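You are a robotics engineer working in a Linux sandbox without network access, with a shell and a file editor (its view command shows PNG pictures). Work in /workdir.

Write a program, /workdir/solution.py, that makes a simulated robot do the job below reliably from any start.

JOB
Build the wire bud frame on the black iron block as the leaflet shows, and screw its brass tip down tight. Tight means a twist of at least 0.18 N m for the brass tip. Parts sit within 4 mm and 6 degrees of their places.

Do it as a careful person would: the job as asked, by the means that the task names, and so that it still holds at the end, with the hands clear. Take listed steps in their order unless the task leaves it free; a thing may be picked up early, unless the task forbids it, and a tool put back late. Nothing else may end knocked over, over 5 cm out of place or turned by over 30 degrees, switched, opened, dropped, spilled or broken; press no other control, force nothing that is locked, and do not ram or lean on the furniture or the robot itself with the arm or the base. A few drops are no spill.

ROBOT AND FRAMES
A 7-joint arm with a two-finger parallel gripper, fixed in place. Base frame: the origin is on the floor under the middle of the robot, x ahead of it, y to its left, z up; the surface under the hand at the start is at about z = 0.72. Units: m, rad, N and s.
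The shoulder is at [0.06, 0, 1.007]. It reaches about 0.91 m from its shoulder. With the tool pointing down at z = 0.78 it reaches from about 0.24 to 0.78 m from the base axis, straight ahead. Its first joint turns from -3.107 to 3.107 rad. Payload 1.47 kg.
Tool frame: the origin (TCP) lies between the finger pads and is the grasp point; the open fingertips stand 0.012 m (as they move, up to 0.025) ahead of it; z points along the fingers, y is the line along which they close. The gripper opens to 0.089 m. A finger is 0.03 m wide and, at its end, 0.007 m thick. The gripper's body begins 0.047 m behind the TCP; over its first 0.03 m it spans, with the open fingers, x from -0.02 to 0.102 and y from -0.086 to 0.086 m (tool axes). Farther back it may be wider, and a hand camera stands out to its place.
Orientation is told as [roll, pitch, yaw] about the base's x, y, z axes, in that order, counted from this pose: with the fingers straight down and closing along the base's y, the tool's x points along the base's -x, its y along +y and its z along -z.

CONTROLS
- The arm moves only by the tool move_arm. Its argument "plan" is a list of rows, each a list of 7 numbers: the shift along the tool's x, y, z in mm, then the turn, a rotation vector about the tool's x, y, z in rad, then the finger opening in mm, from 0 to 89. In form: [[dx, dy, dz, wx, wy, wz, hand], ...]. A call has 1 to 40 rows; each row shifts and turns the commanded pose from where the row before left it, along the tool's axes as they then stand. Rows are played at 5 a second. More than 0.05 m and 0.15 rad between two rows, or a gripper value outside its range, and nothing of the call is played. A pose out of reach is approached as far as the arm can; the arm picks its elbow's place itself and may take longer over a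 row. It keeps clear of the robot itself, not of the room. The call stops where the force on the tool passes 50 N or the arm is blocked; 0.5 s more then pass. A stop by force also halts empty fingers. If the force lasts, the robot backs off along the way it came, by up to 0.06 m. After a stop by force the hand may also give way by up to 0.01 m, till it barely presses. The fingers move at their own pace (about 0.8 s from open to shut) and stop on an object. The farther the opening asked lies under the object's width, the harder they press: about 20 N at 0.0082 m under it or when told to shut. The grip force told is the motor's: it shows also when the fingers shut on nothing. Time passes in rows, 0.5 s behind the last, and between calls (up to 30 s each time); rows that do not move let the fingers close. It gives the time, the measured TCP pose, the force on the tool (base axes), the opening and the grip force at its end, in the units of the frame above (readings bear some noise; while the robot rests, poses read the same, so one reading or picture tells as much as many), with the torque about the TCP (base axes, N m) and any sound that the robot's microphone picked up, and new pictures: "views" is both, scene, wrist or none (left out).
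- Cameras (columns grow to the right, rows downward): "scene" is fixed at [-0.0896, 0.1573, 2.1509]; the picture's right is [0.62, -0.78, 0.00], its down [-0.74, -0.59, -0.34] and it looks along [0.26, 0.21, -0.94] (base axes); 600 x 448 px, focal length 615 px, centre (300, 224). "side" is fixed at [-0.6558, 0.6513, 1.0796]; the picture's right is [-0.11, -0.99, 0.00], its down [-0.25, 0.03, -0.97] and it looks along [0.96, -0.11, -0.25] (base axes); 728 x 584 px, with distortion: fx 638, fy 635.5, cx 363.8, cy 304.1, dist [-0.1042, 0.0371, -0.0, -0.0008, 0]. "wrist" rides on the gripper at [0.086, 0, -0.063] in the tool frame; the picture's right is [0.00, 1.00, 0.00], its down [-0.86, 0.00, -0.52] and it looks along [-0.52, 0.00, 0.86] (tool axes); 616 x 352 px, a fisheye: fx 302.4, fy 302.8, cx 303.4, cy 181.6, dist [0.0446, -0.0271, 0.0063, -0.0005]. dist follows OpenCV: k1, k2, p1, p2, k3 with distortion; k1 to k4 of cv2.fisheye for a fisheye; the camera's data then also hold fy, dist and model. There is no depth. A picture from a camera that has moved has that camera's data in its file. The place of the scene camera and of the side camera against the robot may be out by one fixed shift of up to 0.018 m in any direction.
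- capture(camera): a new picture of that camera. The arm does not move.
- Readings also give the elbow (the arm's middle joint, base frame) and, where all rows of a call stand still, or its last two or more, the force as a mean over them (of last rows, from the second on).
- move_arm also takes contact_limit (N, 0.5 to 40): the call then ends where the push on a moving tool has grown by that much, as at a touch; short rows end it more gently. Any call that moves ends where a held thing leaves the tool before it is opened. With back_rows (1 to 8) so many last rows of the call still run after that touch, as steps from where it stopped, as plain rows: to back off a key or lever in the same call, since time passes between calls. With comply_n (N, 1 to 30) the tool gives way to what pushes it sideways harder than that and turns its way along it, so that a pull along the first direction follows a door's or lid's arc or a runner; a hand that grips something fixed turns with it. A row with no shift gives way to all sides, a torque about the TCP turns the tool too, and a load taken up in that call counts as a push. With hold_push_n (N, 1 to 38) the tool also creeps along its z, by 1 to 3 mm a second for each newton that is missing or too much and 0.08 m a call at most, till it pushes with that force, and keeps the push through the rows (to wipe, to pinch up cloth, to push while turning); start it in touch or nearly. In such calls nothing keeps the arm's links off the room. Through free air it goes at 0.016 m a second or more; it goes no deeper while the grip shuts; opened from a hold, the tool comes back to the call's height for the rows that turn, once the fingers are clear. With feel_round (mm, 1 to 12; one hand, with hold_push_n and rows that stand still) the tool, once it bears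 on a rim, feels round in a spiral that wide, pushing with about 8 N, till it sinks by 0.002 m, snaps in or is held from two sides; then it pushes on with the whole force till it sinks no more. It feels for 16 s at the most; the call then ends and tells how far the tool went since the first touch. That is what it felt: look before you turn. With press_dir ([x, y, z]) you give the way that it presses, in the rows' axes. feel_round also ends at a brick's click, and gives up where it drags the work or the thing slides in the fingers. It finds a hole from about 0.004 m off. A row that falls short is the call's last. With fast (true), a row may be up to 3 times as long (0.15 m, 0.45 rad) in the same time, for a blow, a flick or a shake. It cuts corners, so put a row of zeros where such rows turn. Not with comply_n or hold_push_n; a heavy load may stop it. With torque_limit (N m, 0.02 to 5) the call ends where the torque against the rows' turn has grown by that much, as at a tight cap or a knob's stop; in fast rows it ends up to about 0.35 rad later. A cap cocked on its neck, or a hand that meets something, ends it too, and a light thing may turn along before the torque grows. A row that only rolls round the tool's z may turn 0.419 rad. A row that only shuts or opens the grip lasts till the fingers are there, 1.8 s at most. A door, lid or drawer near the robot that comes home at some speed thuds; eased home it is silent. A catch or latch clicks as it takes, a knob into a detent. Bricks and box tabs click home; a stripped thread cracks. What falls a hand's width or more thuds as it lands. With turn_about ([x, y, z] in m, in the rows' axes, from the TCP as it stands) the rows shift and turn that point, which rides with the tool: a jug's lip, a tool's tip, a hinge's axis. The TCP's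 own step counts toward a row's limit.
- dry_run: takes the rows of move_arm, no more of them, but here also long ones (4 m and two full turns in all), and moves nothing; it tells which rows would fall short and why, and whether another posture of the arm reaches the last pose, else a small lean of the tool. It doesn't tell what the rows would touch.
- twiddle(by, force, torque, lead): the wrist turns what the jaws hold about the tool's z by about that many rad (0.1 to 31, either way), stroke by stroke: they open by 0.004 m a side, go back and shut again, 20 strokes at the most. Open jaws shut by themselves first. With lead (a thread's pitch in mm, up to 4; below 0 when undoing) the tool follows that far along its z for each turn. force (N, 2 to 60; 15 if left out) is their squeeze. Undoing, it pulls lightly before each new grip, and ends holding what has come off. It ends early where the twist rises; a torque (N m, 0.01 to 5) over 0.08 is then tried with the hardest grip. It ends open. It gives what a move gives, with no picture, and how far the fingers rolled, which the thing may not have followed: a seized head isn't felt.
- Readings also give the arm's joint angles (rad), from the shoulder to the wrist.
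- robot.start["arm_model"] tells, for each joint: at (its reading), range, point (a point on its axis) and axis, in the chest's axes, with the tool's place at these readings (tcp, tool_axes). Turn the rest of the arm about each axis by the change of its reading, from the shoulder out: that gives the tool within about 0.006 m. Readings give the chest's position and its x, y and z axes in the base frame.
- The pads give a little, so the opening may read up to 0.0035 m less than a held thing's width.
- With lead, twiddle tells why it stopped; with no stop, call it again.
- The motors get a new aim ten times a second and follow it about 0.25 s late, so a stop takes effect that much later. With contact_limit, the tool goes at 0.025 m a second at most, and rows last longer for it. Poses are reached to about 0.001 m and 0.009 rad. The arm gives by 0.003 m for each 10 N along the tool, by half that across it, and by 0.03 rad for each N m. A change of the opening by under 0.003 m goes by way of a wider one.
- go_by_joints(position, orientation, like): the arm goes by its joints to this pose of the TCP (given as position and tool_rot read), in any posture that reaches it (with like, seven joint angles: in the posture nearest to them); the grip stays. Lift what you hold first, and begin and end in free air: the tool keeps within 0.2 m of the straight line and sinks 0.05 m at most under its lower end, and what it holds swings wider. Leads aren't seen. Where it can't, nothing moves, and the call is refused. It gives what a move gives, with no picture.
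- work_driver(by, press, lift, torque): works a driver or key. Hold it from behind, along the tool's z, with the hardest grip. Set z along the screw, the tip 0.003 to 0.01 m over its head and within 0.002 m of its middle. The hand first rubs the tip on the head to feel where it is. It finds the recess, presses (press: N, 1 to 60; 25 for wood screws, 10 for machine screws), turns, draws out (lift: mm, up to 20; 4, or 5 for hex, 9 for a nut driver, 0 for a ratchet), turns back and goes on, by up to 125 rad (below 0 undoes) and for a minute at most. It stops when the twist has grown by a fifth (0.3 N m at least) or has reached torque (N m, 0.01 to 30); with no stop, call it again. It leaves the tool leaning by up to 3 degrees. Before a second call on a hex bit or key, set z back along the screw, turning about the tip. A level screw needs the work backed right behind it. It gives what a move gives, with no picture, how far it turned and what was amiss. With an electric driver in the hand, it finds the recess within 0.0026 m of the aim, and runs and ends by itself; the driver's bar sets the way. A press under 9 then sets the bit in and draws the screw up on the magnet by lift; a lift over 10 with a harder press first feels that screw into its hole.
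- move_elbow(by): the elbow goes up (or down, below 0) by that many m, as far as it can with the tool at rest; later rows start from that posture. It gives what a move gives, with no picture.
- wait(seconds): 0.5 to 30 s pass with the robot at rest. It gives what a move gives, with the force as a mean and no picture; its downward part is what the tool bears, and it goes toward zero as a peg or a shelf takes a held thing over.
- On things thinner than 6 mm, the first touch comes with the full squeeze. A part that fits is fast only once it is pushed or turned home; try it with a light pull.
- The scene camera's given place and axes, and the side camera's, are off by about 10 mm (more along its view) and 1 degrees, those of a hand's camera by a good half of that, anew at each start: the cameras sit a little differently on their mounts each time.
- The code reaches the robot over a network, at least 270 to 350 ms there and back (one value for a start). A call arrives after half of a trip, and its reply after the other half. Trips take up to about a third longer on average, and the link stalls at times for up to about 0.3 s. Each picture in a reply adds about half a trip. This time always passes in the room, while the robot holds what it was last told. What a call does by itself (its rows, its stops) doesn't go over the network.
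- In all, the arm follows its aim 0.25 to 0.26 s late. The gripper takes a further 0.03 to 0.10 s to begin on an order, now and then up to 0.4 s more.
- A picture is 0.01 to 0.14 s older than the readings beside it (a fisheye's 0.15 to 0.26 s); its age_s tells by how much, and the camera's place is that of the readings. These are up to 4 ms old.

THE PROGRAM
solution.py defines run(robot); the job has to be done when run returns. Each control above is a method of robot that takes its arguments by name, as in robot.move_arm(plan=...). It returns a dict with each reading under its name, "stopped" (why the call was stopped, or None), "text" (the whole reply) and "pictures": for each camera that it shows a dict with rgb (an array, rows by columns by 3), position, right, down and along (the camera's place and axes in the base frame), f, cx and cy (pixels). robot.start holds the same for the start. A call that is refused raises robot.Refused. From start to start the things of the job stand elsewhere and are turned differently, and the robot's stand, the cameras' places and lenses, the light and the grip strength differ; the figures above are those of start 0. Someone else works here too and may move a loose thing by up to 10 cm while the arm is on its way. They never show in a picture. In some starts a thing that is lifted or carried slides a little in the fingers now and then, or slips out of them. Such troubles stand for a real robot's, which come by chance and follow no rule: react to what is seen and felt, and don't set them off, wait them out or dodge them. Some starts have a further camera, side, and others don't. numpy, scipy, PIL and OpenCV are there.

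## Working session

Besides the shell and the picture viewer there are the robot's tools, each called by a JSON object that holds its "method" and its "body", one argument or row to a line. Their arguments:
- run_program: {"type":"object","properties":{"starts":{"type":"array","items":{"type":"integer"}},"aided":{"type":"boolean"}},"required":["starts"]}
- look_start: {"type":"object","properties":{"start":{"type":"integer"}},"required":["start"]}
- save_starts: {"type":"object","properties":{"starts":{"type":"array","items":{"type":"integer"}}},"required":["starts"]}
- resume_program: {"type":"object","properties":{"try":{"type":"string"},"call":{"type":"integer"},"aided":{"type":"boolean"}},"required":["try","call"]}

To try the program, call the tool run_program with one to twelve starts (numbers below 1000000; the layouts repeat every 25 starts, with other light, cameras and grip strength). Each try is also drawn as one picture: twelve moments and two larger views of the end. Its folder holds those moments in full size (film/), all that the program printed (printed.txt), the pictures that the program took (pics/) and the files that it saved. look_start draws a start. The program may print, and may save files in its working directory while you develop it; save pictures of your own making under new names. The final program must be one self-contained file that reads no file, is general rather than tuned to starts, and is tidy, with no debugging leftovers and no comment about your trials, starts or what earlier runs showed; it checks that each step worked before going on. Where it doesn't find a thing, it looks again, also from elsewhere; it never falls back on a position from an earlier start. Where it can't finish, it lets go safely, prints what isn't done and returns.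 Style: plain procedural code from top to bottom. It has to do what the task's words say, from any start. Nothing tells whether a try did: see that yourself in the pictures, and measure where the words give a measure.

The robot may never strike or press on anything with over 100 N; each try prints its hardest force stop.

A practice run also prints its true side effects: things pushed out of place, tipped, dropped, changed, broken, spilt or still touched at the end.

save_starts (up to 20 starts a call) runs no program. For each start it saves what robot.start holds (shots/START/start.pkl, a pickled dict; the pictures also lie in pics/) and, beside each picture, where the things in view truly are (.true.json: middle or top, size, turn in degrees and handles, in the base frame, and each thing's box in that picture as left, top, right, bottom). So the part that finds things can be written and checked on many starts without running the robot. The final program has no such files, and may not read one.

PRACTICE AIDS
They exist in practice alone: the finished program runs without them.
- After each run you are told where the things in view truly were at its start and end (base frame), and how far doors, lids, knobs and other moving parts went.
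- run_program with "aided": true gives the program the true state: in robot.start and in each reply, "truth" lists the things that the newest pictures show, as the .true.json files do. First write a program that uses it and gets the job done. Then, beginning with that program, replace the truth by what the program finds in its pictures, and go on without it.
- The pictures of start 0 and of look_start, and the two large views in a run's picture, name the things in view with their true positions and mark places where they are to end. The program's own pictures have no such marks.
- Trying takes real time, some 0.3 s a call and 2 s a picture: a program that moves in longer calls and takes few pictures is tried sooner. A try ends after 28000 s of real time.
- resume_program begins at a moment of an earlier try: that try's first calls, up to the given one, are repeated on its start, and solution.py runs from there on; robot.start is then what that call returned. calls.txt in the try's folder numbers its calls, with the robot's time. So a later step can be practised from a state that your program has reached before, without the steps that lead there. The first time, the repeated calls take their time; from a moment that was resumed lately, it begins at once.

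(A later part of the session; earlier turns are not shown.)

```bash
cd /workdir && cat src/l_ribs.py
```

```text
# ---------------------------------------------------------------- the ribs

def on_rib(foot, axes, offsets):
    """A point of a rib, given its foot and the axes of a tool that would grip it squarely."""
    return foot + offsets[0] * axes[:, 0] - offsets[1] * axes[:, 2]


def rib_tilt(stand):
    """How far the newest picture shows the rib in a slot or a holder to tilt outward; None if it shows none."""
    axes = upright(stand.yaw)
    expected = on_rib(stand.foot, axes, RIB_PRONG)
    seen, contrast = prong_end(wrist_picture(), expected + 0.008 * axes[:, 0], axes[:, 0], axes[:, 1], 0.017, 0.006)
    note('look', (seen - expected) @ axes * 1000, contrast)
    return float((seen - expected) @ axes[:, 0] / 0.064) if contrast > 0.85 else None


def rib_grip(stand, tilt=0.0):
    """The tool pose that grips the rib in a slot or a holder."""
    axes = turn(heading(stand.yaw + np.pi / 2) * tilt) @ upright(stand.yaw)
    return within_reach(on_rib(stand.foot, axes, RIB_GRIP), axes, 0.642)


def grip_rib(stand, tilt=0.0):
    """Comes down over a standing rib and shuts the fingers on it. True if they hold it."""
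    S.opening = 28.0
    place, axes = rib_grip(stand, tilt)
    play(arc(S.pose, within_reach(at_height(place, clear_height()), axes)))
    elbow_up()
    S.tag = 'down'
    if not play(carry(np.zeros(3), [place], axes, limit=0.642)):
        return False
    S.tag = 'closed'
    fingers(0.0, 3, views="wrist")
    return 1.5 < gap() < 5.0


def let_go_of_rib():
    fingers(16.0, 2)
    rise()


def stands_upright(stand):
    """Checks by eye, and in doubt by touch, that a rib stands in a slot or a holder; rights it if it is wedged."""
    missed = False
    for _ in range(5):
        S.tag = 'over'
        look_from(within_reach(at_height(rib_grip(stand)[0], clear_height()), upright(stand.yaw)))
        tilt = None if missed else rib_tilt(stand)
        stand.filled = True
        if tilt is not None and abs(tilt) < 0.045:
            return True
        missed = not grip_rib(stand, tilt or 0.0)
        felt = 0.0 if missed else rib_tilt(stand) or 0.0
        if abs(felt) >= 0.045:
            S.tag = 'right'
            play(line(S.pose, rib_grip(stand, (tilt or 0.0) - felt), 0.006))
        let_go_of_rib()
        if abs(felt) < 0.045 and not (missed and tilt):
            stand.filled = not missed
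            return stand.filled
    raise Unfinished("a rib does not stand upright")


def held_prong():
    """Where the held rib's lowest prong ends, along the tool's x; None if it is not seen."""
    place, axes = reading()
    expected = place + axes @ np.array([RIB_PRONG[0] - RIB_GRIP[0], 0.0, RIB_GRIP[1] - RIB_PRONG[1]])
    seen, contrast = prong_end(wrist_picture(), expected, axes[:, 0], axes[:, 1], 0.014, 0.002)
    note('prong', (in_tool(seen) - in_tool(expected)) * 1000, contrast)
    return in_tool(seen)[0] if contrast > 0.6 else None


def check_rib():
    if gap() < S.opening + 1.0:
        raise Lost


def carry_rib(foot, stand):
    """Lifts the gripped rib and brings it just over a slot or a holder, a little outward of it."""
    beside = stand.foot + stand.depth * UP + 0.025 * heading(stand.yaw)
    high = S.block[2] + RIB_HEIGHT + 0.011
    S.tag = 'lift'
    poses = line(S.pose, (S.pose[0] + 0.024 * UP, S.pose[1]), 0.008)
    poses += carry(foot, [at_height(where(foot), high)], S.pose[1], poses[-1])
    poses += arc(poses[-1], holding(foot, at_height(beside, high), upright(stand.yaw)))
    poses += carry(foot, [beside + 0.040 * UP], upright(stand.yaw), poses[-1], 0.64)
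    if not play(poses, still=3, views="wrist") or gap() < 1.0:
        raise Lost


def lower_foot(foot, stand, depth, force=3.0):
    """Lowers the rib's foot to a depth under the mouth of a slot, or until it meets something. Gives its depth."""
    mouth = stand.foot[2] + stand.depth
    S.tag = 'push'
    move(S.pose[0] - (where(foot)[2] - mouth + depth) * UP, contact_limit=force)
    check_rib()
    return mouth - where(foot)[2]


def feel_sag(foot, axes, stand):
    """Touches the rib's foot down beside a slot. Gives how much lower it hangs than was thought."""
    beside = stand.foot + stand.depth * UP + 0.007 * heading(stand.yaw + np.pi / 2)
    play(carry(foot, [beside + 0.040 * UP], axes, limit=0.643))
    sag = 0.5 * MM - lower_foot(foot, stand, 0.008, 2.0)
    move(S.pose[0] + 0.005 * UP, still=2, views="wrist")
    return sag


def goes_home(foot, stand):
    """Tries the rib's foot on the slot below it and pushes it home; if it does not go in, lifts it again."""
    depth = lower_foot(foot, stand, stand.depth + 0.004)
    note('depth', depth * 1000, gap())
    if depth < 0.005:
        move(S.pose[0] + (depth + 0.005) * UP, still=2, views="wrist")
    elif depth < stand.depth - 0.003:
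        lower_foot(foot, stand, stand.depth + 0.002, 6.0)
    return depth >= 0.005


def insert_rib(foot, square, stand, before=None):
    """Feels for the slot with the foot of a rib that is held by its faces. True if the rib went in.

    square are the tool's axes for an upright rib; before is where the prong was seen when the rib was gripped.
    """
    outward, aside = heading(stand.yaw), heading(stand.yaw + np.pi / 2)
    mouth, slid = stand.foot + stand.depth * UP, 0.0
    sag = max(0.0, feel_sag(foot, square, stand))
    for along, across in SLOT_PROBES:
        now = None if before is None else held_prong()
        slid = slid if now is None else now - before
        shift = 1.6 * (slid - 0.26 * sag) * (max(abs(slid), sag / 3) > 0.7 * MM) + along * MM
        point = foot + (shift * outward - sag * UP) @ square
        axes = turn(aside * max(0.0, shift - 0.002) / RIB_GRIP[1]) @ square
        target = mouth + across * MM * aside
        S.tag = 'aim'
        play(carry(point, [target + 0.005 * UP], axes, limit=0.643), still=2)
        aim(point, target, outward)
        note('probe', along, across, 'slid', slid * 1000, 'sag', sag * 1000, 'shift', shift * 1000)
        if goes_home(point, stand):
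            return True
    return False


def move_rib(source, target):
    """Takes the rib from one slot or holder to another. Where it falls on the way, that is noted."""
    for _ in range(3):
        if not stands_upright(source):
            return
        S.fallen, S.rib_width = source.foot, RIB_THICKNESS
        if grip_rib(source):
            foot, before = in_tool(source.foot) * [1, 0, 1], held_prong()
            try:
                carry_rib(foot, target)
                if not insert_rib(foot, upright(target.yaw), target, before):
                    source.filled = False
                    return lay_rib_down((foot - upright(0.0).T @ RIB_FOOT, upright(0.0).T))
            except Lost:
                note('LOST', S.reply['text'].splitlines()[-1][:50], S.reply['position'], [(t['centre'], t['tilt']) for t in S.reply.get('truth') or [] if t['name'] == 'wire rib' and t['tilt'] > 2])
                S.fallen = where(foot)
            else:
                S.tag = 'open'
                source.filled, S.fallen = False, target.foot
                let_go_of_rib()
                stands_upright(target)
                return
        let_go_of_rib()
    source.filled = False


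def set_ribs():
    """Fills the slots from the far side to the near one, each from the next holder on its own side."""
    disturbed = False
    for _ in range(40):
        empty = [index for index, slot in enumerate(S.slots) if not slot.filled]
        full = [index for index, holder in enumerate(S.holders) if holder.filled]
        if len(full) < len(empty):
            disturbed = True
            recover_rib()
        elif empty:
            move_rib(S.holders[min(full, key=lambda index: ((index - empty[0]) % 2, index))], S.slots[empty[0]])
        elif not disturbed or all([stands_upright(slot) for slot in S.slots]):
            return
    raise Unfinished("not all ribs stand in their slots")
```

```bash
cd /workdir && cat src/m_fallen.py src/z_run.py
```

```text
# ---------------------------------------------------------------- a fallen rib

def find_rib():
    """Looks for the loose rib where it fell, then all along the table, and notes its pose. Gives the pictures."""
    last, finds = S.poses.pop(RIB.name, None), []
    fall = at_height(S.fallen + 0.06 * heading(table_yaw()), table_height() + 0.03)
    places = sorted((on_table(0.04, leftward) + 0.03 * UP for leftward in span(0.36, 0.18)),
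                    key=lambda place: np.linalg.norm(place - fall))
    for attempt, place in enumerate([None] * bool(last) + [fall, fall] + places):
        score, pose, pictures = RIB.match, last, []
        if place is not None:
            S.tag = 'ribsearch'
            yaws = bearing(place) + np.array([2.0, 0.7, -0.7, -2.0]) + 0.5 * (attempt % 2)
            pictures = [look_from(viewpoint(place, 0.36, yaw, 0.55, clear_height())) for yaw in yaws]
            score, pose = spot_rib(pictures, place, 0.26)
            note('ribsearch', score, pose[0] * 1000, pose[1][:, 1])
        if score > 0.6 * RIB.match:
            S.tag = 'ribstereo'
            pictures += two_views(pose[0], RIB, 0.3)
            score, pose = fit_rib(pictures, rough_rib(pictures, pose)[1])
            note('ribstereo', score, pose[0] * 1000, pose[1][:, 1], pose[1][:, 2])
            again = any(np.linalg.norm(placed(*pose, RIB.points) - other, axis=1).max() < 0.006 for other in finds)
            if score > RIB.match * (0.7 if again else 1.0):
                S.poses[RIB.name], S.fallen = pose, pose[0]
                return pictures
            finds.append(placed(*pose, RIB.points))
    raise Unfinished("a rib has fallen and was not found")


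def rib_choices(pose, width, bite=FIRM_BITE):
    """Ways to take a loose rib by its edges or by its faces, like grip_choices; those cost less that can stand it up.

    The fingers have to reach well past round wires, while the foot's square edges hold at once.
    """
    way = -np.sign(pose[1][2, 1]) * pose[1][:, 1] if abs(pose[1][2, 1]) < 0.995 else -UP
    asides = [0.0] if bite == FIRM_BITE else span(0.003, 0.003)
    for outward, upward, slant in RIB_HOLDS:
        point = pose[0] + pose[1] @ (RIB_FOOT + np.array([outward, 0, upward]) * MM)
        if width == RIB_THICKNESS:
            for angle, camera_side in product(span(np.pi, np.pi / 12), (0, np.pi)):
                square = pose[1] @ turn([0, angle, 0]) @ upright(camera_side)
                yield point, square, 0.0, 4 + 3 * abs(angle) + 25 * (abs(angle) > 0.9 or upward < 100)
        elif slant is not None:
            point += way * (SLIGHT_BITE if upward < 24 else bite)
            for camera_side, lean, aside in product((1, -1), span(0.6, 0.1), asides):
                across = unit(np.cross(way, camera_side * pose[1] @ [np.sin(slant), 0, np.cos(slant)]))
                awkward = bite == FIRM_BITE and (camera_side < 0 or upward < 100 or lean > 0.15)
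                yield (point + aside * across, np.stack([np.cross(across, way), across, way], 1), lean,
                       10 * abs(lean) + 8 * abs(slant) + 20 * awkward)


def plan_rib_grip(pose, bite, stands=None):
    """The cost and the tool pose of the best grip on a loose rib, among the given standing ribs; opens for it."""
    others = np.vstack([obstacles(RIB, stands), placed(*pose, RIB.points)])
    cost, grip, width = min(((*best_grip(RIB, rib_choices(pose, width, bite), width, others), width)
                             for width in (RIB_WIDTH, RIB_THICKNESS)), key=lambda plan: plan[0])
    S.opening, S.rib_width = open_for(width), width
    return cost, grip


def held_by(tool, pose):
    """A part's pose in the axes of a tool pose."""
    return (pose[0] - tool[0]) @ tool[1], tool[1].T @ pose[1]


def tool_for(held, pose):
    """The tool pose that puts a held part into a pose."""
    axes = pose[1] @ held[1].T
    return pose[0] - axes @ held[0], axes


def in_the_way(grip, stand):
    """Whether a rib in a slot or a holder would hinder the hand on its way down to a pose."""
    places = grip[0] + np.arange(0.0, 0.25, 0.03)[:, None] * UP
    return cost_of_points(placed(*standing(stand), RIB.points), places, np.tile(grip[1], (len(places), 1, 1)),
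                          np.full(len(places), open_for(S.rib_width))).max() >= BLOCKED


def overlap(upper, lower):
    """Whether some of the upper points lie straight over the lower ones."""
    offsets = upper[:, None] - lower
    return bool(((np.linalg.norm(offsets[..., :2], axis=-1) < 0.007) & (offsets[..., 2] > -0.003)).any())


def best_stand(held):
    """The slot or holder into which a rib so held is best put, with the others that have to be empty for it."""
    best = BLOCKED, None, []
    for stand in S.slots + S.holders:
        place, axes = tool_for(held, standing(stand))
        cost = hindrance(place[None], axes[None], S.rib_width + 12, obstacles(RIB, []), (0.03, 0.07, 0.14, 0.2))[0]
        if cost < BLOCKED:
            empty = [other for other in S.slots + S.holders if other is stand or in_the_way((place, axes), other)]
            cost += 25 * sum(other.filled for other in empty) + 3 * (-axes[2, 2] < 0.5) * (abs(wrap(
                angle_of(axes[:, 2]) - bearing(place))) < 0.4)
            best = min(best, (cost, stand, empty), key=lambda plan: plan[0])
    note('stand', best[0], best[1] and best[1].foot * 1000, [other.filled for other in best[2]])
    return best[1:]


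def make_room(stand, keep_empty):
    """Moves a standing rib to a slot or a holder that is not needed empty and is clear of the loose rib."""
    loose = placed(*S.poses[RIB.name], RIB.points)
    for target in S.slots + S.holders:
        if (not target.filled and not any(target is other for other in keep_empty)
                and cKDTree(loose).query(placed(*standing(target), np.vstack([RIB.points, RIB_FOOT])))[0].min() > 0.03):
            fallen = S.fallen
            move_rib(stand, target)
            S.fallen = fallen
            return
    raise Unfinished("there is no room to stand a fallen rib up")


def over_everything(held):
    """A height of the tool at which the held rib clears the frame however it is turned."""
    return S.block[2] + 0.25 + np.linalg.norm(placed(*held, np.vstack([RIB.points, RIB_FOOT])), axis=1).max()


def see_held_rib(held):
    """Checks that the loose rib is still in the fingers, and measures in the newest picture how it sits there now.

    It counts as having stayed in its plane unless another pose fits clearly better.
    """
    check_rib()
    if S.rib_width == RIB_THICKNESS:
        return held
    place, axes = reading()
    pictures, pose = [wrist_picture()], (place + axes @ held[0], axes @ held[1])
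    plane = fit_part(pictures, RIB, pose, [0.002, 0.0, 0.002], [0.0, 0.03, 0.0])
    free = fit_part(pictures, RIB, pose, [0.002, 0.001, 0.001], [0.03, 0.03, 0.03], (where(0.012 * UP), axes))
    score, (centre, turned) = plane if plane[0] > 0.85 * free[0] else free
    note('heldrib', plane[0], free[0], (in_tool(centre) - held[0]) * 1000, np.degrees(turn_of(axes.T @ turned @ held[1].T)), gap())
    return (in_tool(centre), axes.T @ turned) if score > 0.25 else held


def back_off(height):
    """Lets the loose rib go, draws the fingers off it, and goes up to a height and back to the plain posture."""
    S.tag = 'backoff'
    fingers(S.rib_width + 12, 3)
    move(S.pose[0] - 0.035 * S.pose[1][:, 2], step=0.012)
    play(carry(np.zeros(3), [at_height(S.pose[0], height)], S.pose[1]))
    plain = within_reach(S.pose[0], upright(bearing(S.pose[0])))
    play(arc(S.pose, plain))
    go_by_joints(*plain)


def rib_beds():
    """Poses in which a rib may be laid down, each with its cost and the holders that it needs empty."""
    for side, (_, yaw) in S.boards.items():
        for face in (-1, 1):
            flat = turn(UP * yaw) @ turn([0, np.pi / 2, 0]) @ turn(UP * face * np.pi / 2)
            for spot in RIB_PROPS:
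                axes = turn(heading(yaw + np.pi / 2) * RIB_PROPPED_SLOPE) @ flat
                prop = at_height(on_board(side, *spot), table_height() + HOLDER_HEIGHT)
                yield 0.0, (prop - axes @ (RIB_FOOT + RIB_PROPPED_AT), axes), [h for h in S.holders if h.side == side]
            for spot in RIB_BEDS:
                for way in (-1, 1):
                    yield 60.0, (on_board(side, *spot), turn(UP * way * np.pi / 2) @ flat), []


def best_bed(held, per_rib):
    """The tool pose for laying down a rib so held, and the holders to empty for it, at that cost for each filled one."""
    plans = []
    for cost, bed, holders in rib_beds():
        others = obstacles(RIB, S.slots if holders else None)
        lean = lean_and_roll(*tool_for(held, bed))[0]
        excess = max(0.0, np.linalg.norm(lean) - 0.7)
        centre, axes = swung(bed, bed[0], -unit(lean) * excess)
        points = placed(centre, axes, np.vstack([RIB.points, RIB_FOOT]))
        place, tool = tool_for(held, (centre + ((ground(points) - points[:, 2]).max() + 0.006) * UP, axes))
        place = place + max(0.0, 0.004 - lowest_gap(place[None], tool[None], S.rib_width)[0]) * UP
        middle, square, _, _ = min(rib_choices(bed, RIB_WIDTH), key=lambda choice: choice[3])
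        cost += (hindrance(place[None], tool[None], S.rib_width + 12, others)[0] + 40 * excess
                 + min(30.0, hindrance((middle - 0.022 * square[:, 2])[None], square[None], open_for(RIB_WIDTH), others)[0])
                 + crowding(cKDTree(others[:, :2]).query(points[:, :2])[0].min() - 0.003, 0.02)
                 + per_rib * sum(holder.filled for holder in holders))
        plans.append((cost, (place, tool), holders))
    note('bed', np.sort([plan[0] for plan in plans])[:4], min(plans, key=lambda plan: plan[0])[1][0] * 1000)
    return min(plans, key=lambda plan: plan[0])[1:]


def lay_rib_down(held):
    """Lays the held rib down as flat as the grip allows, to take it anew from there."""
    height = over_everything(held)
    play(carry(np.zeros(3), [at_height(S.pose[0], height)], S.pose[1]))
    (place, axes), _ = best_bed(held, 10 * BLOCKED)
    S.tag = 'laydown'
    play(arc(S.pose, within_reach(at_height(place, height), axes)))
    play(carry(np.zeros(3), [place + 0.03 * UP], axes, limit=0.645))
    move(S.pose[0] - 0.036 * UP, step=0.003, contact_limit=3.0, views="wrist")
    S.poses[RIB.name], S.fallen = (where(held[0]), reading()[1] @ held[1]), where(held[0])
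    back_off(clear_height() + 0.05)


def press_down(pose, force, still):
    """Moves the tool to a pose while it creeps up or down to keep a light downward push."""
    play(line(S.pose, pose, 0.002), still, hold_push_n=force, press_dir=(-UP @ S.pose[1]).tolist())
    check_rib()


def slides_under(point, floor, way, steps, force):
    """Slides a point of the held rib along under a light push, a millimetre at a time. True if it drops under floor."""
    for _ in range(steps):
        note('slide', (where(point)[2] - floor) * 1000)
        if where(point)[2] >= floor:
            press_down((S.pose[0] + MM * way, S.pose[1]), force, 3)
    return where(point)[2] < floor


def slide_rib_in(held, stand):
    """Finds the slot with one corner of the foot of a rib that is held by its edges. True if the rib went in."""
    outward, aside = heading(stand.yaw), heading(stand.yaw + np.pi / 2)
    mouth = stand.foot + stand.depth * UP
    for twist, side in SLOT_SLIDES:
        held = see_held_rib(held)
        corner = held[0] + held[1] @ (RIB_FOOT + [0.015, 0.0, 0.0])
        axes = turn(UP * twist) @ tool_for(held, standing(stand))[1]
        start = mouth + 0.012 * outward + 0.006 * side * aside
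        S.tag = 'slide'
        play(carry(corner, [at_height(start, where(corner)[2]), start + 0.01 * UP], turn(0.2 * aside) @ axes,
                   limit=0.645), still=2)
        touch_down(0.02, 1.5)
        press_down(S.pose, 2.0, 4)
        top = max(where(corner)[2], mouth[2] - 0.002)
        note('top', twist, (where(corner) - mouth) @ standing(stand)[1] * 1000)
        if (slides_under(corner, top - 1.5 * MM, -side * aside, 12, 2.0)
                and slides_under(corner, top - 0.008, outward, 9, 3.0)):
            press_down((where(corner) - axes @ corner, axes), 4.0, 12)
            note('sunk', (top - where(corner)[2]) * 1000, gap())
            if where(corner)[2] < top - 0.013:
                return True
        move(S.pose[0] + (top + 0.01 - where(corner)[2]) * UP, step=0.005, still=3, views="wrist")
    return False


def stand_rib_up(held):
    """Lifts the loose rib and stands it in a slot or a holder; where that cannot be done, lays it down anew."""
    height = over_everything(held)
    S.tag = 'riblift'
    poses = line(S.pose, within_reach(S.pose[0] + 0.03 * UP, S.pose[1], 0.645), 0.008)
    play(poses + carry(np.zeros(3), [at_height(S.pose[0], height)], S.pose[1], poses[-1], 0.645), still=3, views="wrist")
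    held = see_held_rib(held)
    stand, empty = best_stand(held)
    if stand and not any(other.filled for other in empty):
        place, axes = tool_for(held, standing(stand))
        S.tag = 'ribturn'
        play(arc(S.pose, within_reach(at_height(place, height), axes)), still=3, views="wrist")
        foot = held[0] + held[1] @ RIB_FOOT
        if slide_rib_in(held, stand) if S.rib_width == RIB_WIDTH else insert_rib(foot, axes, stand):
            S.fallen = stand.foot
            back_off(height)
            measure_boards()
            stands_upright(stand)
            return
    lay_rib_down(held)


def drag_rib(grip):
    """Draws a rib that lies too flat to be lifted by its wires along the ground, to where its foot can be taken."""
    centre, axes = S.poses[RIB.name]
    points = placed(centre, axes, np.vstack([RIB.points, RIB_FOOT + circle(0.015, 0.0, 2)]))
    plans = []
    for shift in np.vstack([circle(distance, 0.0, 12)[1:] for distance in (0.025, 0.05, 0.08)]):
        swept = points + np.linspace(0.4, 1, 4)[:, None, None] * shift
        if (ground(swept, -0.002) < swept[..., 2] + 0.004).all() and shift @ heading(table_yaw()) > -0.03:
            cost = hindrance((grip[0] + shift + 0.004 * UP)[None], grip[1][None], RIB_WIDTH + 12, obstacles(RIB))[0]
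            plans.append((cost + plan_rib_grip((centre + shift, axes), FIRM_BITE, [])[0] + 100 * np.linalg.norm(shift), shift))
    cost, shift = min(plans, key=lambda plan: plan[0], default=(BLOCKED, None))
    note('drag', cost, shift, len(plans))
    if cost >= BLOCKED:
        raise Unfinished("a rib has fallen where the hand cannot take it")
    S.opening, S.rib_width = open_for(RIB_WIDTH), RIB_WIDTH
    if close_on(grip, RIB_WIDTH, 0.0):
        S.tag = 'drag'
        move(S.pose[0] + shift, step=0.003, still=2, hold_push_n=1.5)
        S.poses[RIB.name] = centre + level(S.pose[0] - grip[0]), axes
        back_off(clear_height() + 0.05)


def measure_boards():
    """Looks at the boards again, which are light enough to be shifted by a grip on what lies on them."""
    rise()
    S.opening = 10.0
    for side in S.boards:
        measure_board(side)


def recover_rib():
    """Takes one step toward having the loose rib stand again: makes room for the hand, or drags or takes the rib."""
    measure_boards()
    find_small_parts()
    pictures = find_rib()
    pose = S.poses[RIB.name]
    for bite, stands in ((FIRM_BITE, None), (FIRM_BITE, []), (SLIGHT_BITE, None), (SLIGHT_BITE, [])):
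        cost, grip = plan_rib_grip(pose, bite, stands)
        if cost < BLOCKED:
            break
    else:
        raise Unfinished("a rib has fallen where the hand cannot take it")
    empty = [stand for stand in S.slots + S.holders if in_the_way(grip, stand)
             or overlap(placed(*standing(stand), RIB.points), placed(*pose, RIB.points))]
    if bite == FIRM_BITE:
        empty += best_stand(held_by(grip, pose))[1] or best_bed(held_by(grip, pose), 4.0)[1]
    for stand in empty:
        if stand.filled:
            note('make room', stand.foot * 1000)
            return make_room(stand, empty)
    grip = approach(RIB, pictures, lambda: plan_rib_grip(S.poses[RIB.name], bite))
    if grip and bite == SLIGHT_BITE:
        drag_rib(grip)
    elif grip and close_on(grip, S.rib_width):
        held = held_by(grip if S.rib_width == RIB_THICKNESS else reading(), S.poses.pop(RIB.name))
        try:
            stand_rib_up(held)
        except Lost:
            note('LOST loose', S.reply['position'])
            S.fallen = where(held[0])
            play(carry(np.zeros(3), [at_height(S.pose[0], over_everything(held))], S.pose[1]))
            back_off(S.pose[0][2])


# ---------------------------------------------------------------- the job

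def find_small_parts():
    """Makes sure that the places of the cup and the tip are known, so that the hand can keep clear of them."""
    for part in (CUP, TIP):
        if part.name not in S.poses:
            find_part(part)


def stand_clear():
    """Sets down whatever is still in the fingers, and takes the hand up and away from the work."""
    S.pose = reading()
    if gap() > S.opening + 1.0:
        move(S.pose[0] - 0.35 * UP, contact_limit=3.0)
        fingers(min(89.0, gap() + 12), 3)
    play(carry(np.zeros(3), [at_height(S.pose[0], max(S.pose[0][2], 1.13))], S.pose[1]))


def run(robot):
    S.robot, S.reply, S.opening, S.mount = robot, robot.start, 89.0, np.zeros(6)
    S.boards, S.poses, S.missed = {}, {}, []
    S.pose = reading()
    shape_parts()
    remaining = ["ribs"] + [part.name for part in PARTS]
    try:
        survey()
        set_ribs()
        remaining.pop(0)
        find_small_parts()
        for part in PARTS:
            set_part(part)
            remaining.pop(0)
        print("The frame is built and its tip is tight.")
    except (Unfinished, robot.Refused) as trouble:
        note('UNFINISHED', trouble)
        print(f"Stopped: {trouble}. Not done: {', '.join(remaining)}.")
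    stand_clear()
```

```bash
cd /workdir && cat src/j_grip.py
```

```text
# ---------------------------------------------------------------- finding a part

def fit_on_level(pictures, part, pose, tilt, height):
    """The best fit of a round part that rests on level ground, with its axis so tilted and its middle so high."""
    axes = axes_about(np.cos(tilt) * UP + np.sin(tilt) * unit(level(pose[1][:, 2])))
    under = pose[0] + circle((part.radius - 0.002) * np.cos(tilt), 0.0, 72)
    centre = at_height(pose[0], ground(under).max() + height)
    return fit_part(pictures, part, (centre, axes), [0.002, 0.002, 0.0003], [0.0, 0.0, 0.06 * tilt],
                    (centre, np.eye(3)), rounds=8)


def refit(pictures, part, pose):
    """Refines the pose of a part; a round one counts as resting on level ground if that fits about as well."""
    if part is RIB:
        return fit_resting(pictures, RIB, pose, [0.001] * 3, [0.015, 0.015, 0.05])[1]
    tilt = min(0.12, 0.003 / part.radius)
    free = fit_resting(pictures, part, pose, [0.002] * 3, [tilt, tilt, 0.0])
    rests = TIP_ON_ITS_SIDE if part is TIP and free[1][1][2, 2] < 0.5 else [(0.0, part.half)]
    flat = best_of(fit_on_level(pictures, part, free[1], *rest) for rest in rests)
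    note('refit', part.name, free[0], flat[0], 'tilt', np.degrees(angle_between(free[1][1][:, 2], UP)), (free[1][0] - flat[1][0]) * 1000)
    return flat[1] if flat[0] > 0.95 * free[0] else free[1]


def two_views(target, part, distance=0.33):
    """Takes two pictures of a place from well apart, along lines of sight that little stands in."""
    yaws = span(2.4, 0.4)
    poses = [viewpoint(target, distance, bearing(target) + yaw, 0.5, clear_height()) for yaw in yaws]
    sights = np.array([unit(place + axes @ CAMERA_AT - target) for place, axes in poses])
    offsets = obstacles(part) - target
    along = offsets @ sights.T
    aside = np.sqrt(np.abs((offsets ** 2).sum(1, keepdims=True) - along ** 2))
    costs = 0.1 * ((aside < 0.03) & (along > 0.03)).sum(0) + 0.2 * np.abs(yaws)
    pairs = costs[:, None] + costs + 10 * (0.85 - np.arccos((sights @ sights.T).clip(-1, 1))).clip(0)
    pair = sorted(np.unravel_index(pairs.argmin(), pairs.shape), key=lambda index: -np.trace(S.pose[1].T @ poses[index][1]))
    return [look_from(poses[index]) for index in pair]


def confirm(part, place, half):
    """Looks closely for a part near a place, and notes its pose. Gives the pictures, or None if it is not there."""
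    S.tag = 'stereo'
    pictures = two_views(place, part)
    score, pose = spot_round_part(pictures, part, place, half)
    note('stereo', part.name, score, place * 1000, pose and pose[0] * 1000, pose and pose[1][:, 2])
    if score < part.match:
        return None
    S.poses[part.name] = refit(pictures, part, pose)
    return pictures


def on_frame(part):
    """Looks for a part on the frame, and notes its pose. Gives the pictures, or None if it is not there."""
    seat = S.block + part.seat * UP
    S.tag = 'check'
    pictures = [look_from(viewpoint(seat, 0.26, bearing(seat) + yaw, 0.55, S.block[2] + 0.30)) for yaw in (0.9, -0.9)]
    tilt = 0.02 if part is SMALL_HOOP else min(0.06, 0.004 / part.radius)
    fits = [fit_part(pictures, part, (seat, np.eye(3)), [0.002, 0.002, 0.004], [tilt, tilt, 0.0])]
    if fits[0][0] < 0.95 * part.match:
        fits += [fit_part(pictures, part, (seat + 0.015 * UP, axes_about(unit(UP + 0.25 * aside))), [0.005] * 3,
                          [0.1, 0.1, 0.0]) for aside in circle(1.0, 0.0, 6)[1:]]
    score, pose = best_of(fits)
    note('onframe', part.name, score, (pose[0] - seat) * 1000, np.degrees(angle_between(pose[1][:, 2], UP)))
    if score < (0.83 if pose is fits[0][1] else 1.0) * part.match:
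        return None
    S.poses[part.name] = pose
    return pictures


def find_part(part):
    """Looks for a part where it was last seen, then all along the table, and notes its pose. Gives the pictures."""
    rise()
    S.opening = 10.0
    last = S.poses.pop(part.name, (None,))[0]
    places, pictures = [(on_table(outward, leftward), yaw) for outward, leftward, yaw in TABLE_SWEEP], None
    if last is not None:
        if np.linalg.norm(level(last - S.block)) < BLOCK_RADIUS:
            pictures = on_frame(part)
        last = at_height(last, table_height() + 0.02)
        pictures = pictures or confirm(part, last, part.radius + 0.11)
        places = [(last, 0.0)] + sorted(places, key=lambda place: np.linalg.norm(place[0] - last))
    for place, yaw in places * 2:
        if pictures:
            return pictures
        S.tag = 'search'
        picture = look_from(viewpoint(place, 0.38, bearing(place) + yaw, 0.45, clear_height()))
        score, pose = spot_round_part([picture], part, place, 0.33)
        note('search', part.name, score, pose and pose[0] * 1000)
        if score > 0.9 * part.match:
            pictures = confirm(part, pose[0], part.radius + 0.05)
    raise Unfinished(f"the {part.name} was not found")


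# ---------------------------------------------------------------- choosing a grip

def pinched(part):
    """Whether a part is too wide to span, and is taken by its rim."""
    return part is BAND or part is LARGE_HOOP


def open_for(width):
    return min(89.0, width + (14.0 if width == RIB_WIDTH else 22.0))


def can_stand(lean):
    """Whether the hand clears the table when it stands up a part that it holds with this lean."""
    return -0.55 < lean < 1.25


def grip_choices(part, centre, axis):
    """Ways to take a round part: the point between the pads, square tool axes, a lean from these, and its cost."""
    first = unit(np.cross(axis, UP if axis[2] < 0.999 else heading(table_yaw())))
    for angle in np.arange(36) * np.pi / 18:
        closing = turn(axis * angle) @ first
        square = np.stack([np.cross(closing, -axis), closing, -axis], 1)
        if not pinched(part):
            for lean in span(3.1, 0.1):
                off = abs(lean - (0.5 if part is SMALL_HOOP else 0.0))
                yield centre, square, lean, 5 * off + (off > 0.05) * (6 if part is TIP else 1) + 8 * (not can_stand(lean))
            continue
        for side in (-1, 1):
            for outward in (0.0,) if part is BAND else (0.0, 0.1):
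                awkward = 8 * (0.1 - outward) + side * closing @ heading(bearing(centre))
                for lean in span(0.6, 0.2):
                    yield (centre + side * part.radius * closing, square @ turn([side * outward, 0, 0]), lean,
                           1 + awkward + 6 * abs(lean))


def lowest_gap(places, axes, width):
    """For each tool pose, the least room under the fingertips while they shut from open to this width."""
    tips = box_points(hand_boxes(np.array([width, (width + open_for(width)) / 2, open_for(width)])))[:, 0]
    tips = placed(places, axes, tips.reshape(-1, 3))
    return (tips[..., 2] - ground(tips, 0.003)).min(1)


def cost_of_hold(lines, places, axes, width):
    """For each tool pose, the cost of pads that cover little of the line of points that they are to bear on."""
    local = (lines - places[:, None]) @ axes
    within = np.minimum(fingertip(width) - local[..., 2], 0.013 - np.abs(local[..., 0]))
    hold = (within / 0.005).clip(0, 1).mean(1)
    return 12 * (1 - hold) ** 2 + BLOCKED * (hold < 0.15) + 20 * np.abs(local[..., 0].mean(1))


def best_grip(part, choices, width, others):
    """The cost and the tool pose of the best of some grips on a part, with the hand clear of the other points."""
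    choices = [(*choice, shift) for choice in choices for shift in span(0.015, 0.005)
               if (choice[1] @ [np.sin(choice[2]), 0, np.cos(choice[2])])[2] < -0.45]
    if not choices:
        return np.inf, None
    points, squares, leans, costs, shifts = (np.array(column) for column in zip(*choices))
    axes = squares @ turn(leans[:, None] * [0, 1, 0])
    corners = points - part.reach * squares[..., 2] + shifts[:, None] * squares[..., 0]
    places = corners + np.where(leans < 0, -0.015, 0.015)[:, None] * axes[..., 0] - fingertip(width) * axes[..., 2]
    lines = points[:, None] - np.linspace(*part.side, 5)[:, None] * squares[:, None, :, 2]
    under = lowest_gap(places, axes, width)
    clear, touching = (places + (room - under).clip(0)[:, None] * UP for room in (2.5 * MM, 0.3 * MM))
    holds = np.array([cost_of_hold(lines, clear, axes, width), cost_of_hold(lines, touching, axes, width) + 2])
    places = np.where(holds.argmin(0)[:, None], touching, clear)
    costs += holds.min(0) + BLOCKED * (stretch(places, axes) > 0.647)
    for place, tool in S.missed:
        costs += 12 * (np.linalg.norm(places - place, axis=1) < 0.015) * (np.abs(axes[..., 1] @ tool[:, 1]) > 0.97)
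    cost, best = cheapest(costs, lambda some: hindrance(places[some], axes[some], open_for(width), others))
    note('plan', part.name, width, 'cost', cost, costs[best], 'gap', lowest_gap(places[best:best + 1], axes[best:best + 1], width) * 1000, 'lean', leans[best], np.linalg.norm(lean_and_roll(places[best], axes[best])[0]), 'roll', lean_and_roll(places[best], axes[best])[1])
    return cost, (places[best], axes[best])


def plan_grip(part):
    centre, axes = S.poses[part.name]
    return best_grip(part, grip_choices(part, centre, axes[:, 2]), part.width, obstacles(part))


# ---------------------------------------------------------------- picking a part up

def hover(pose, height):
    """Goes to a height over a pose, from above unless the tool is nearly there, and takes a picture."""
    place, axes = within_reach(pose[0] + height * UP, pose[1], 0.645)
    if np.linalg.norm(level(place - S.pose[0])) > 0.03 or np.linalg.norm(turn_of(S.pose[1].T @ axes)) > 0.3:
        rise()
        play(arc(S.pose, within_reach(at_height(place, max(place[2], clear_height() + 0.02)), pose[1])))
        elbow_up()
    play(carry(np.zeros(3), [place], pose[1], limit=0.645), still=3, views="wrist")
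    return wrist_picture()


def approach(part, pictures, plan):
    """Comes down over a part, looking on the way. Gives the tool pose of the grip, or None if the part has gone."""
    cost, grip = plan()
    for height in (0.13, 0.05, 0.05, 0.05):
        if cost >= BLOCKED:
            raise Unfinished(f"the {part.name} lies where the hand cannot take it")
        S.tag = 'hover'
        pictures = pictures + [hover(grip, height)]
        centre, axes = S.poses[part.name] = refit(pictures, part, S.poses[part.name])
        newest = match(pictures[-1:], part, centre[None], axes[None])[0]
        note('hover', part.name, newest, centre * 1000, axes[:, 2])
        if newest < 0.55 * part.match:
            return None
        before, (cost, grip) = grip, plan()
        if height < 0.1 and np.linalg.norm(turn_of(before[1].T @ grip[1])) < 0.2 and cost < BLOCKED:
            return grip
    hover(grip, 0.05)
    return grip


def close_on(grip, width, squeeze=12.0):
    """Goes down to a grip, feeling for the ground where that is near, and shuts the fingers. True if they hold."""
    place, axes = grip
    shallow = lowest_gap(place[None], axes[None], width)[0] < 2 * MM
    push = dict(hold_push_n=2.0) if shallow else {}
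    S.tag = 'reach'
    play(carry(np.zeros(3), [place + 0.035 * UP], axes, limit=0.645))
    play(carry(np.zeros(3), [place + 0.002 * shallow * UP], axes, limit=0.648), contact_limit=4.0)
    if shallow and np.linalg.norm(reading()[0] - place) < 0.005:
        fingers(S.opening, 5, **push)
        note('touch', (reading()[0] - place) * 1000, np.array(S.reply['wrist_force']))
    if np.linalg.norm(reading()[0] - place) < 0.005:
        S.tag = 'shut'
        fingers(max(0.0, width - squeeze), 4, views="wrist", **push)
        note('shut', gap(), np.array(S.reply['wrist_force']), (reading()[0] - place) * 1000)
        if abs(gap() - width) < 3.5:
            S.missed = []
            return True
        fingers(open_for(width))
    note('MISSED', (reading()[0] - place) * 1000, S.reply['stopped'])
    S.missed.append(grip)
    return False


def pick(part):
    """Finds a round part and grips it; gives its pose in the tool's axes."""
    for _ in range(6):
        pictures = find_part(part)
        S.opening = open_for(part.width)
        grip = approach(part, pictures, lambda: plan_grip(part))
        if grip and close_on(grip, part.width):
            centre, axes = S.poses.pop(part.name)
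            middle, axis = in_tool(centre), reading()[1].T @ axes[:, 2]
            if not pinched(part):
                middle[1], axis[1] = 0.0, 0.0
            return middle, axes_about(unit(axis))
    raise Unfinished(f"the {part.name} could not be gripped")


# ---------------------------------------------------------------- holding a part

class Lost(Exception):
    """The part has left the fingers."""


def check_grip(part):
    if abs(gap() - part.width) > 3.5:
        raise Lost


def pinch_point(part, held):
    """The point of a held ring that lies between the pads."""
    return min(placed(*held, circle(part.radius, max(part.wires), 360)),
               key=lambda point: np.linalg.norm(point - [0.0, 0.0, 0.015]))


def see_held(part, held):
    """Checks that the part is still in the fingers, and measures in the newest picture how it sits there now."""
    check_grip(part)
    if part is TIP:
        return held
    place, axes = reading()
    pivot, shifts, tilts, swings = np.array([0.0, 0.0, 0.015]), [0.003, 0.0003, 0.003], [0.005, 0.07, 0.0], []
    if pinched(part):
        pivot, shifts, tilts = pinch_point(part, held), [0.004, 0.001, 0.003], [0.06, 0.04, 0.0]
        swings = [(np.sign(held[0][1]) * angle, 0, 0) for angle in np.arange(0.2, 1.5, 0.2)]
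    elif part is SMALL_HOOP:
        tilts, swings = [0.0] * 3, [(0, angle, 0) for angle in span(0.9, 0.15)]

    def fit(swing):
        centre, turned = swung(held, pivot, swing)
        return fit_part([picture], part, (place + axes @ centre, axes @ turned), shifts, tilts,
                        (place + axes @ pivot, axes))

    picture = wrist_picture()
    fits = [fit(np.zeros(3))]
    if fits[0][0] < 0.8 * part.match:
        fits += [(score - 0.06, pose) for score, pose in map(fit, swings)]
    score, (centre, turned) = best_of(fits)
    note('held', part.name, score, fits[0][0], 'moved', (in_tool(centre) - held[0]) * 1000, np.degrees(np.cross(held[1][:, 2], axes.T @ turned[:, 2])), gap())
    return (in_tool(centre), axes.T @ turned) if score > 0.3 else held


def levelled(held, yaw):
    """Tool axes that hold a part's axis upright, with the fingers closing along yaw."""
    axis = held[1][:, 2]
    closing = unit(np.array([0.0, 1.0, 0.0]) - axis[1] * axis)
    return turn(UP * yaw) @ np.stack([closing, np.cross(axis, closing), axis])


def lift(part, held, toward):
    """Lifts the held part and carries it toward a place, short of the frame. Gives how it then sits in the fingers."""
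    middle, start = held[0], where(held[0])
    away = level((start if np.linalg.norm(level(toward - S.block)) < 0.1 else toward) - S.block)
    stop = at_height(S.block + unit(away) * min(np.linalg.norm(away), 0.21), clear_height() + 0.007)
    S.tag = 'carry'
    poses = line(S.pose, holding(middle, start + 0.03 * UP, S.pose[1], 0.645), 0.01)
    poses += carry(middle, [at_height(start, stop[2])], S.pose[1], poses[-1], 0.645)
    poses += arc(poses[-1], holding(middle, stop, S.pose[1]))
    play(poses, still=3, views="wrist")
    return see_held(part, held)


def bring(part, held, place, axes):
    """Carries the lifted part over everything and lowers it to a place. Gives how it then sits in the fingers."""
    S.tag = 'bring'
    poses = arc(S.pose, holding(held[0], at_height(place, max(place[2], clear_height() + 0.007)), axes))
    play(poses + carry(held[0], [place], axes, poses[-1], 0.645), still=3, views="wrist")
    return see_held(part, held)


def let_go(part, held):
    """Opens the fingers, draws them up and away, and notes where the part was left."""
    S.tag = 'release'
    S.poses[part.name], S.last_grip = (where(held[0]), reading()[1] @ held[1]), S.pose
    fingers(min(89.0, part.width + 12), 3)
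    move(S.pose[0] + 0.03 * unit(UP - S.pose[1][:, 2]), step=0.015)
    rise()
```

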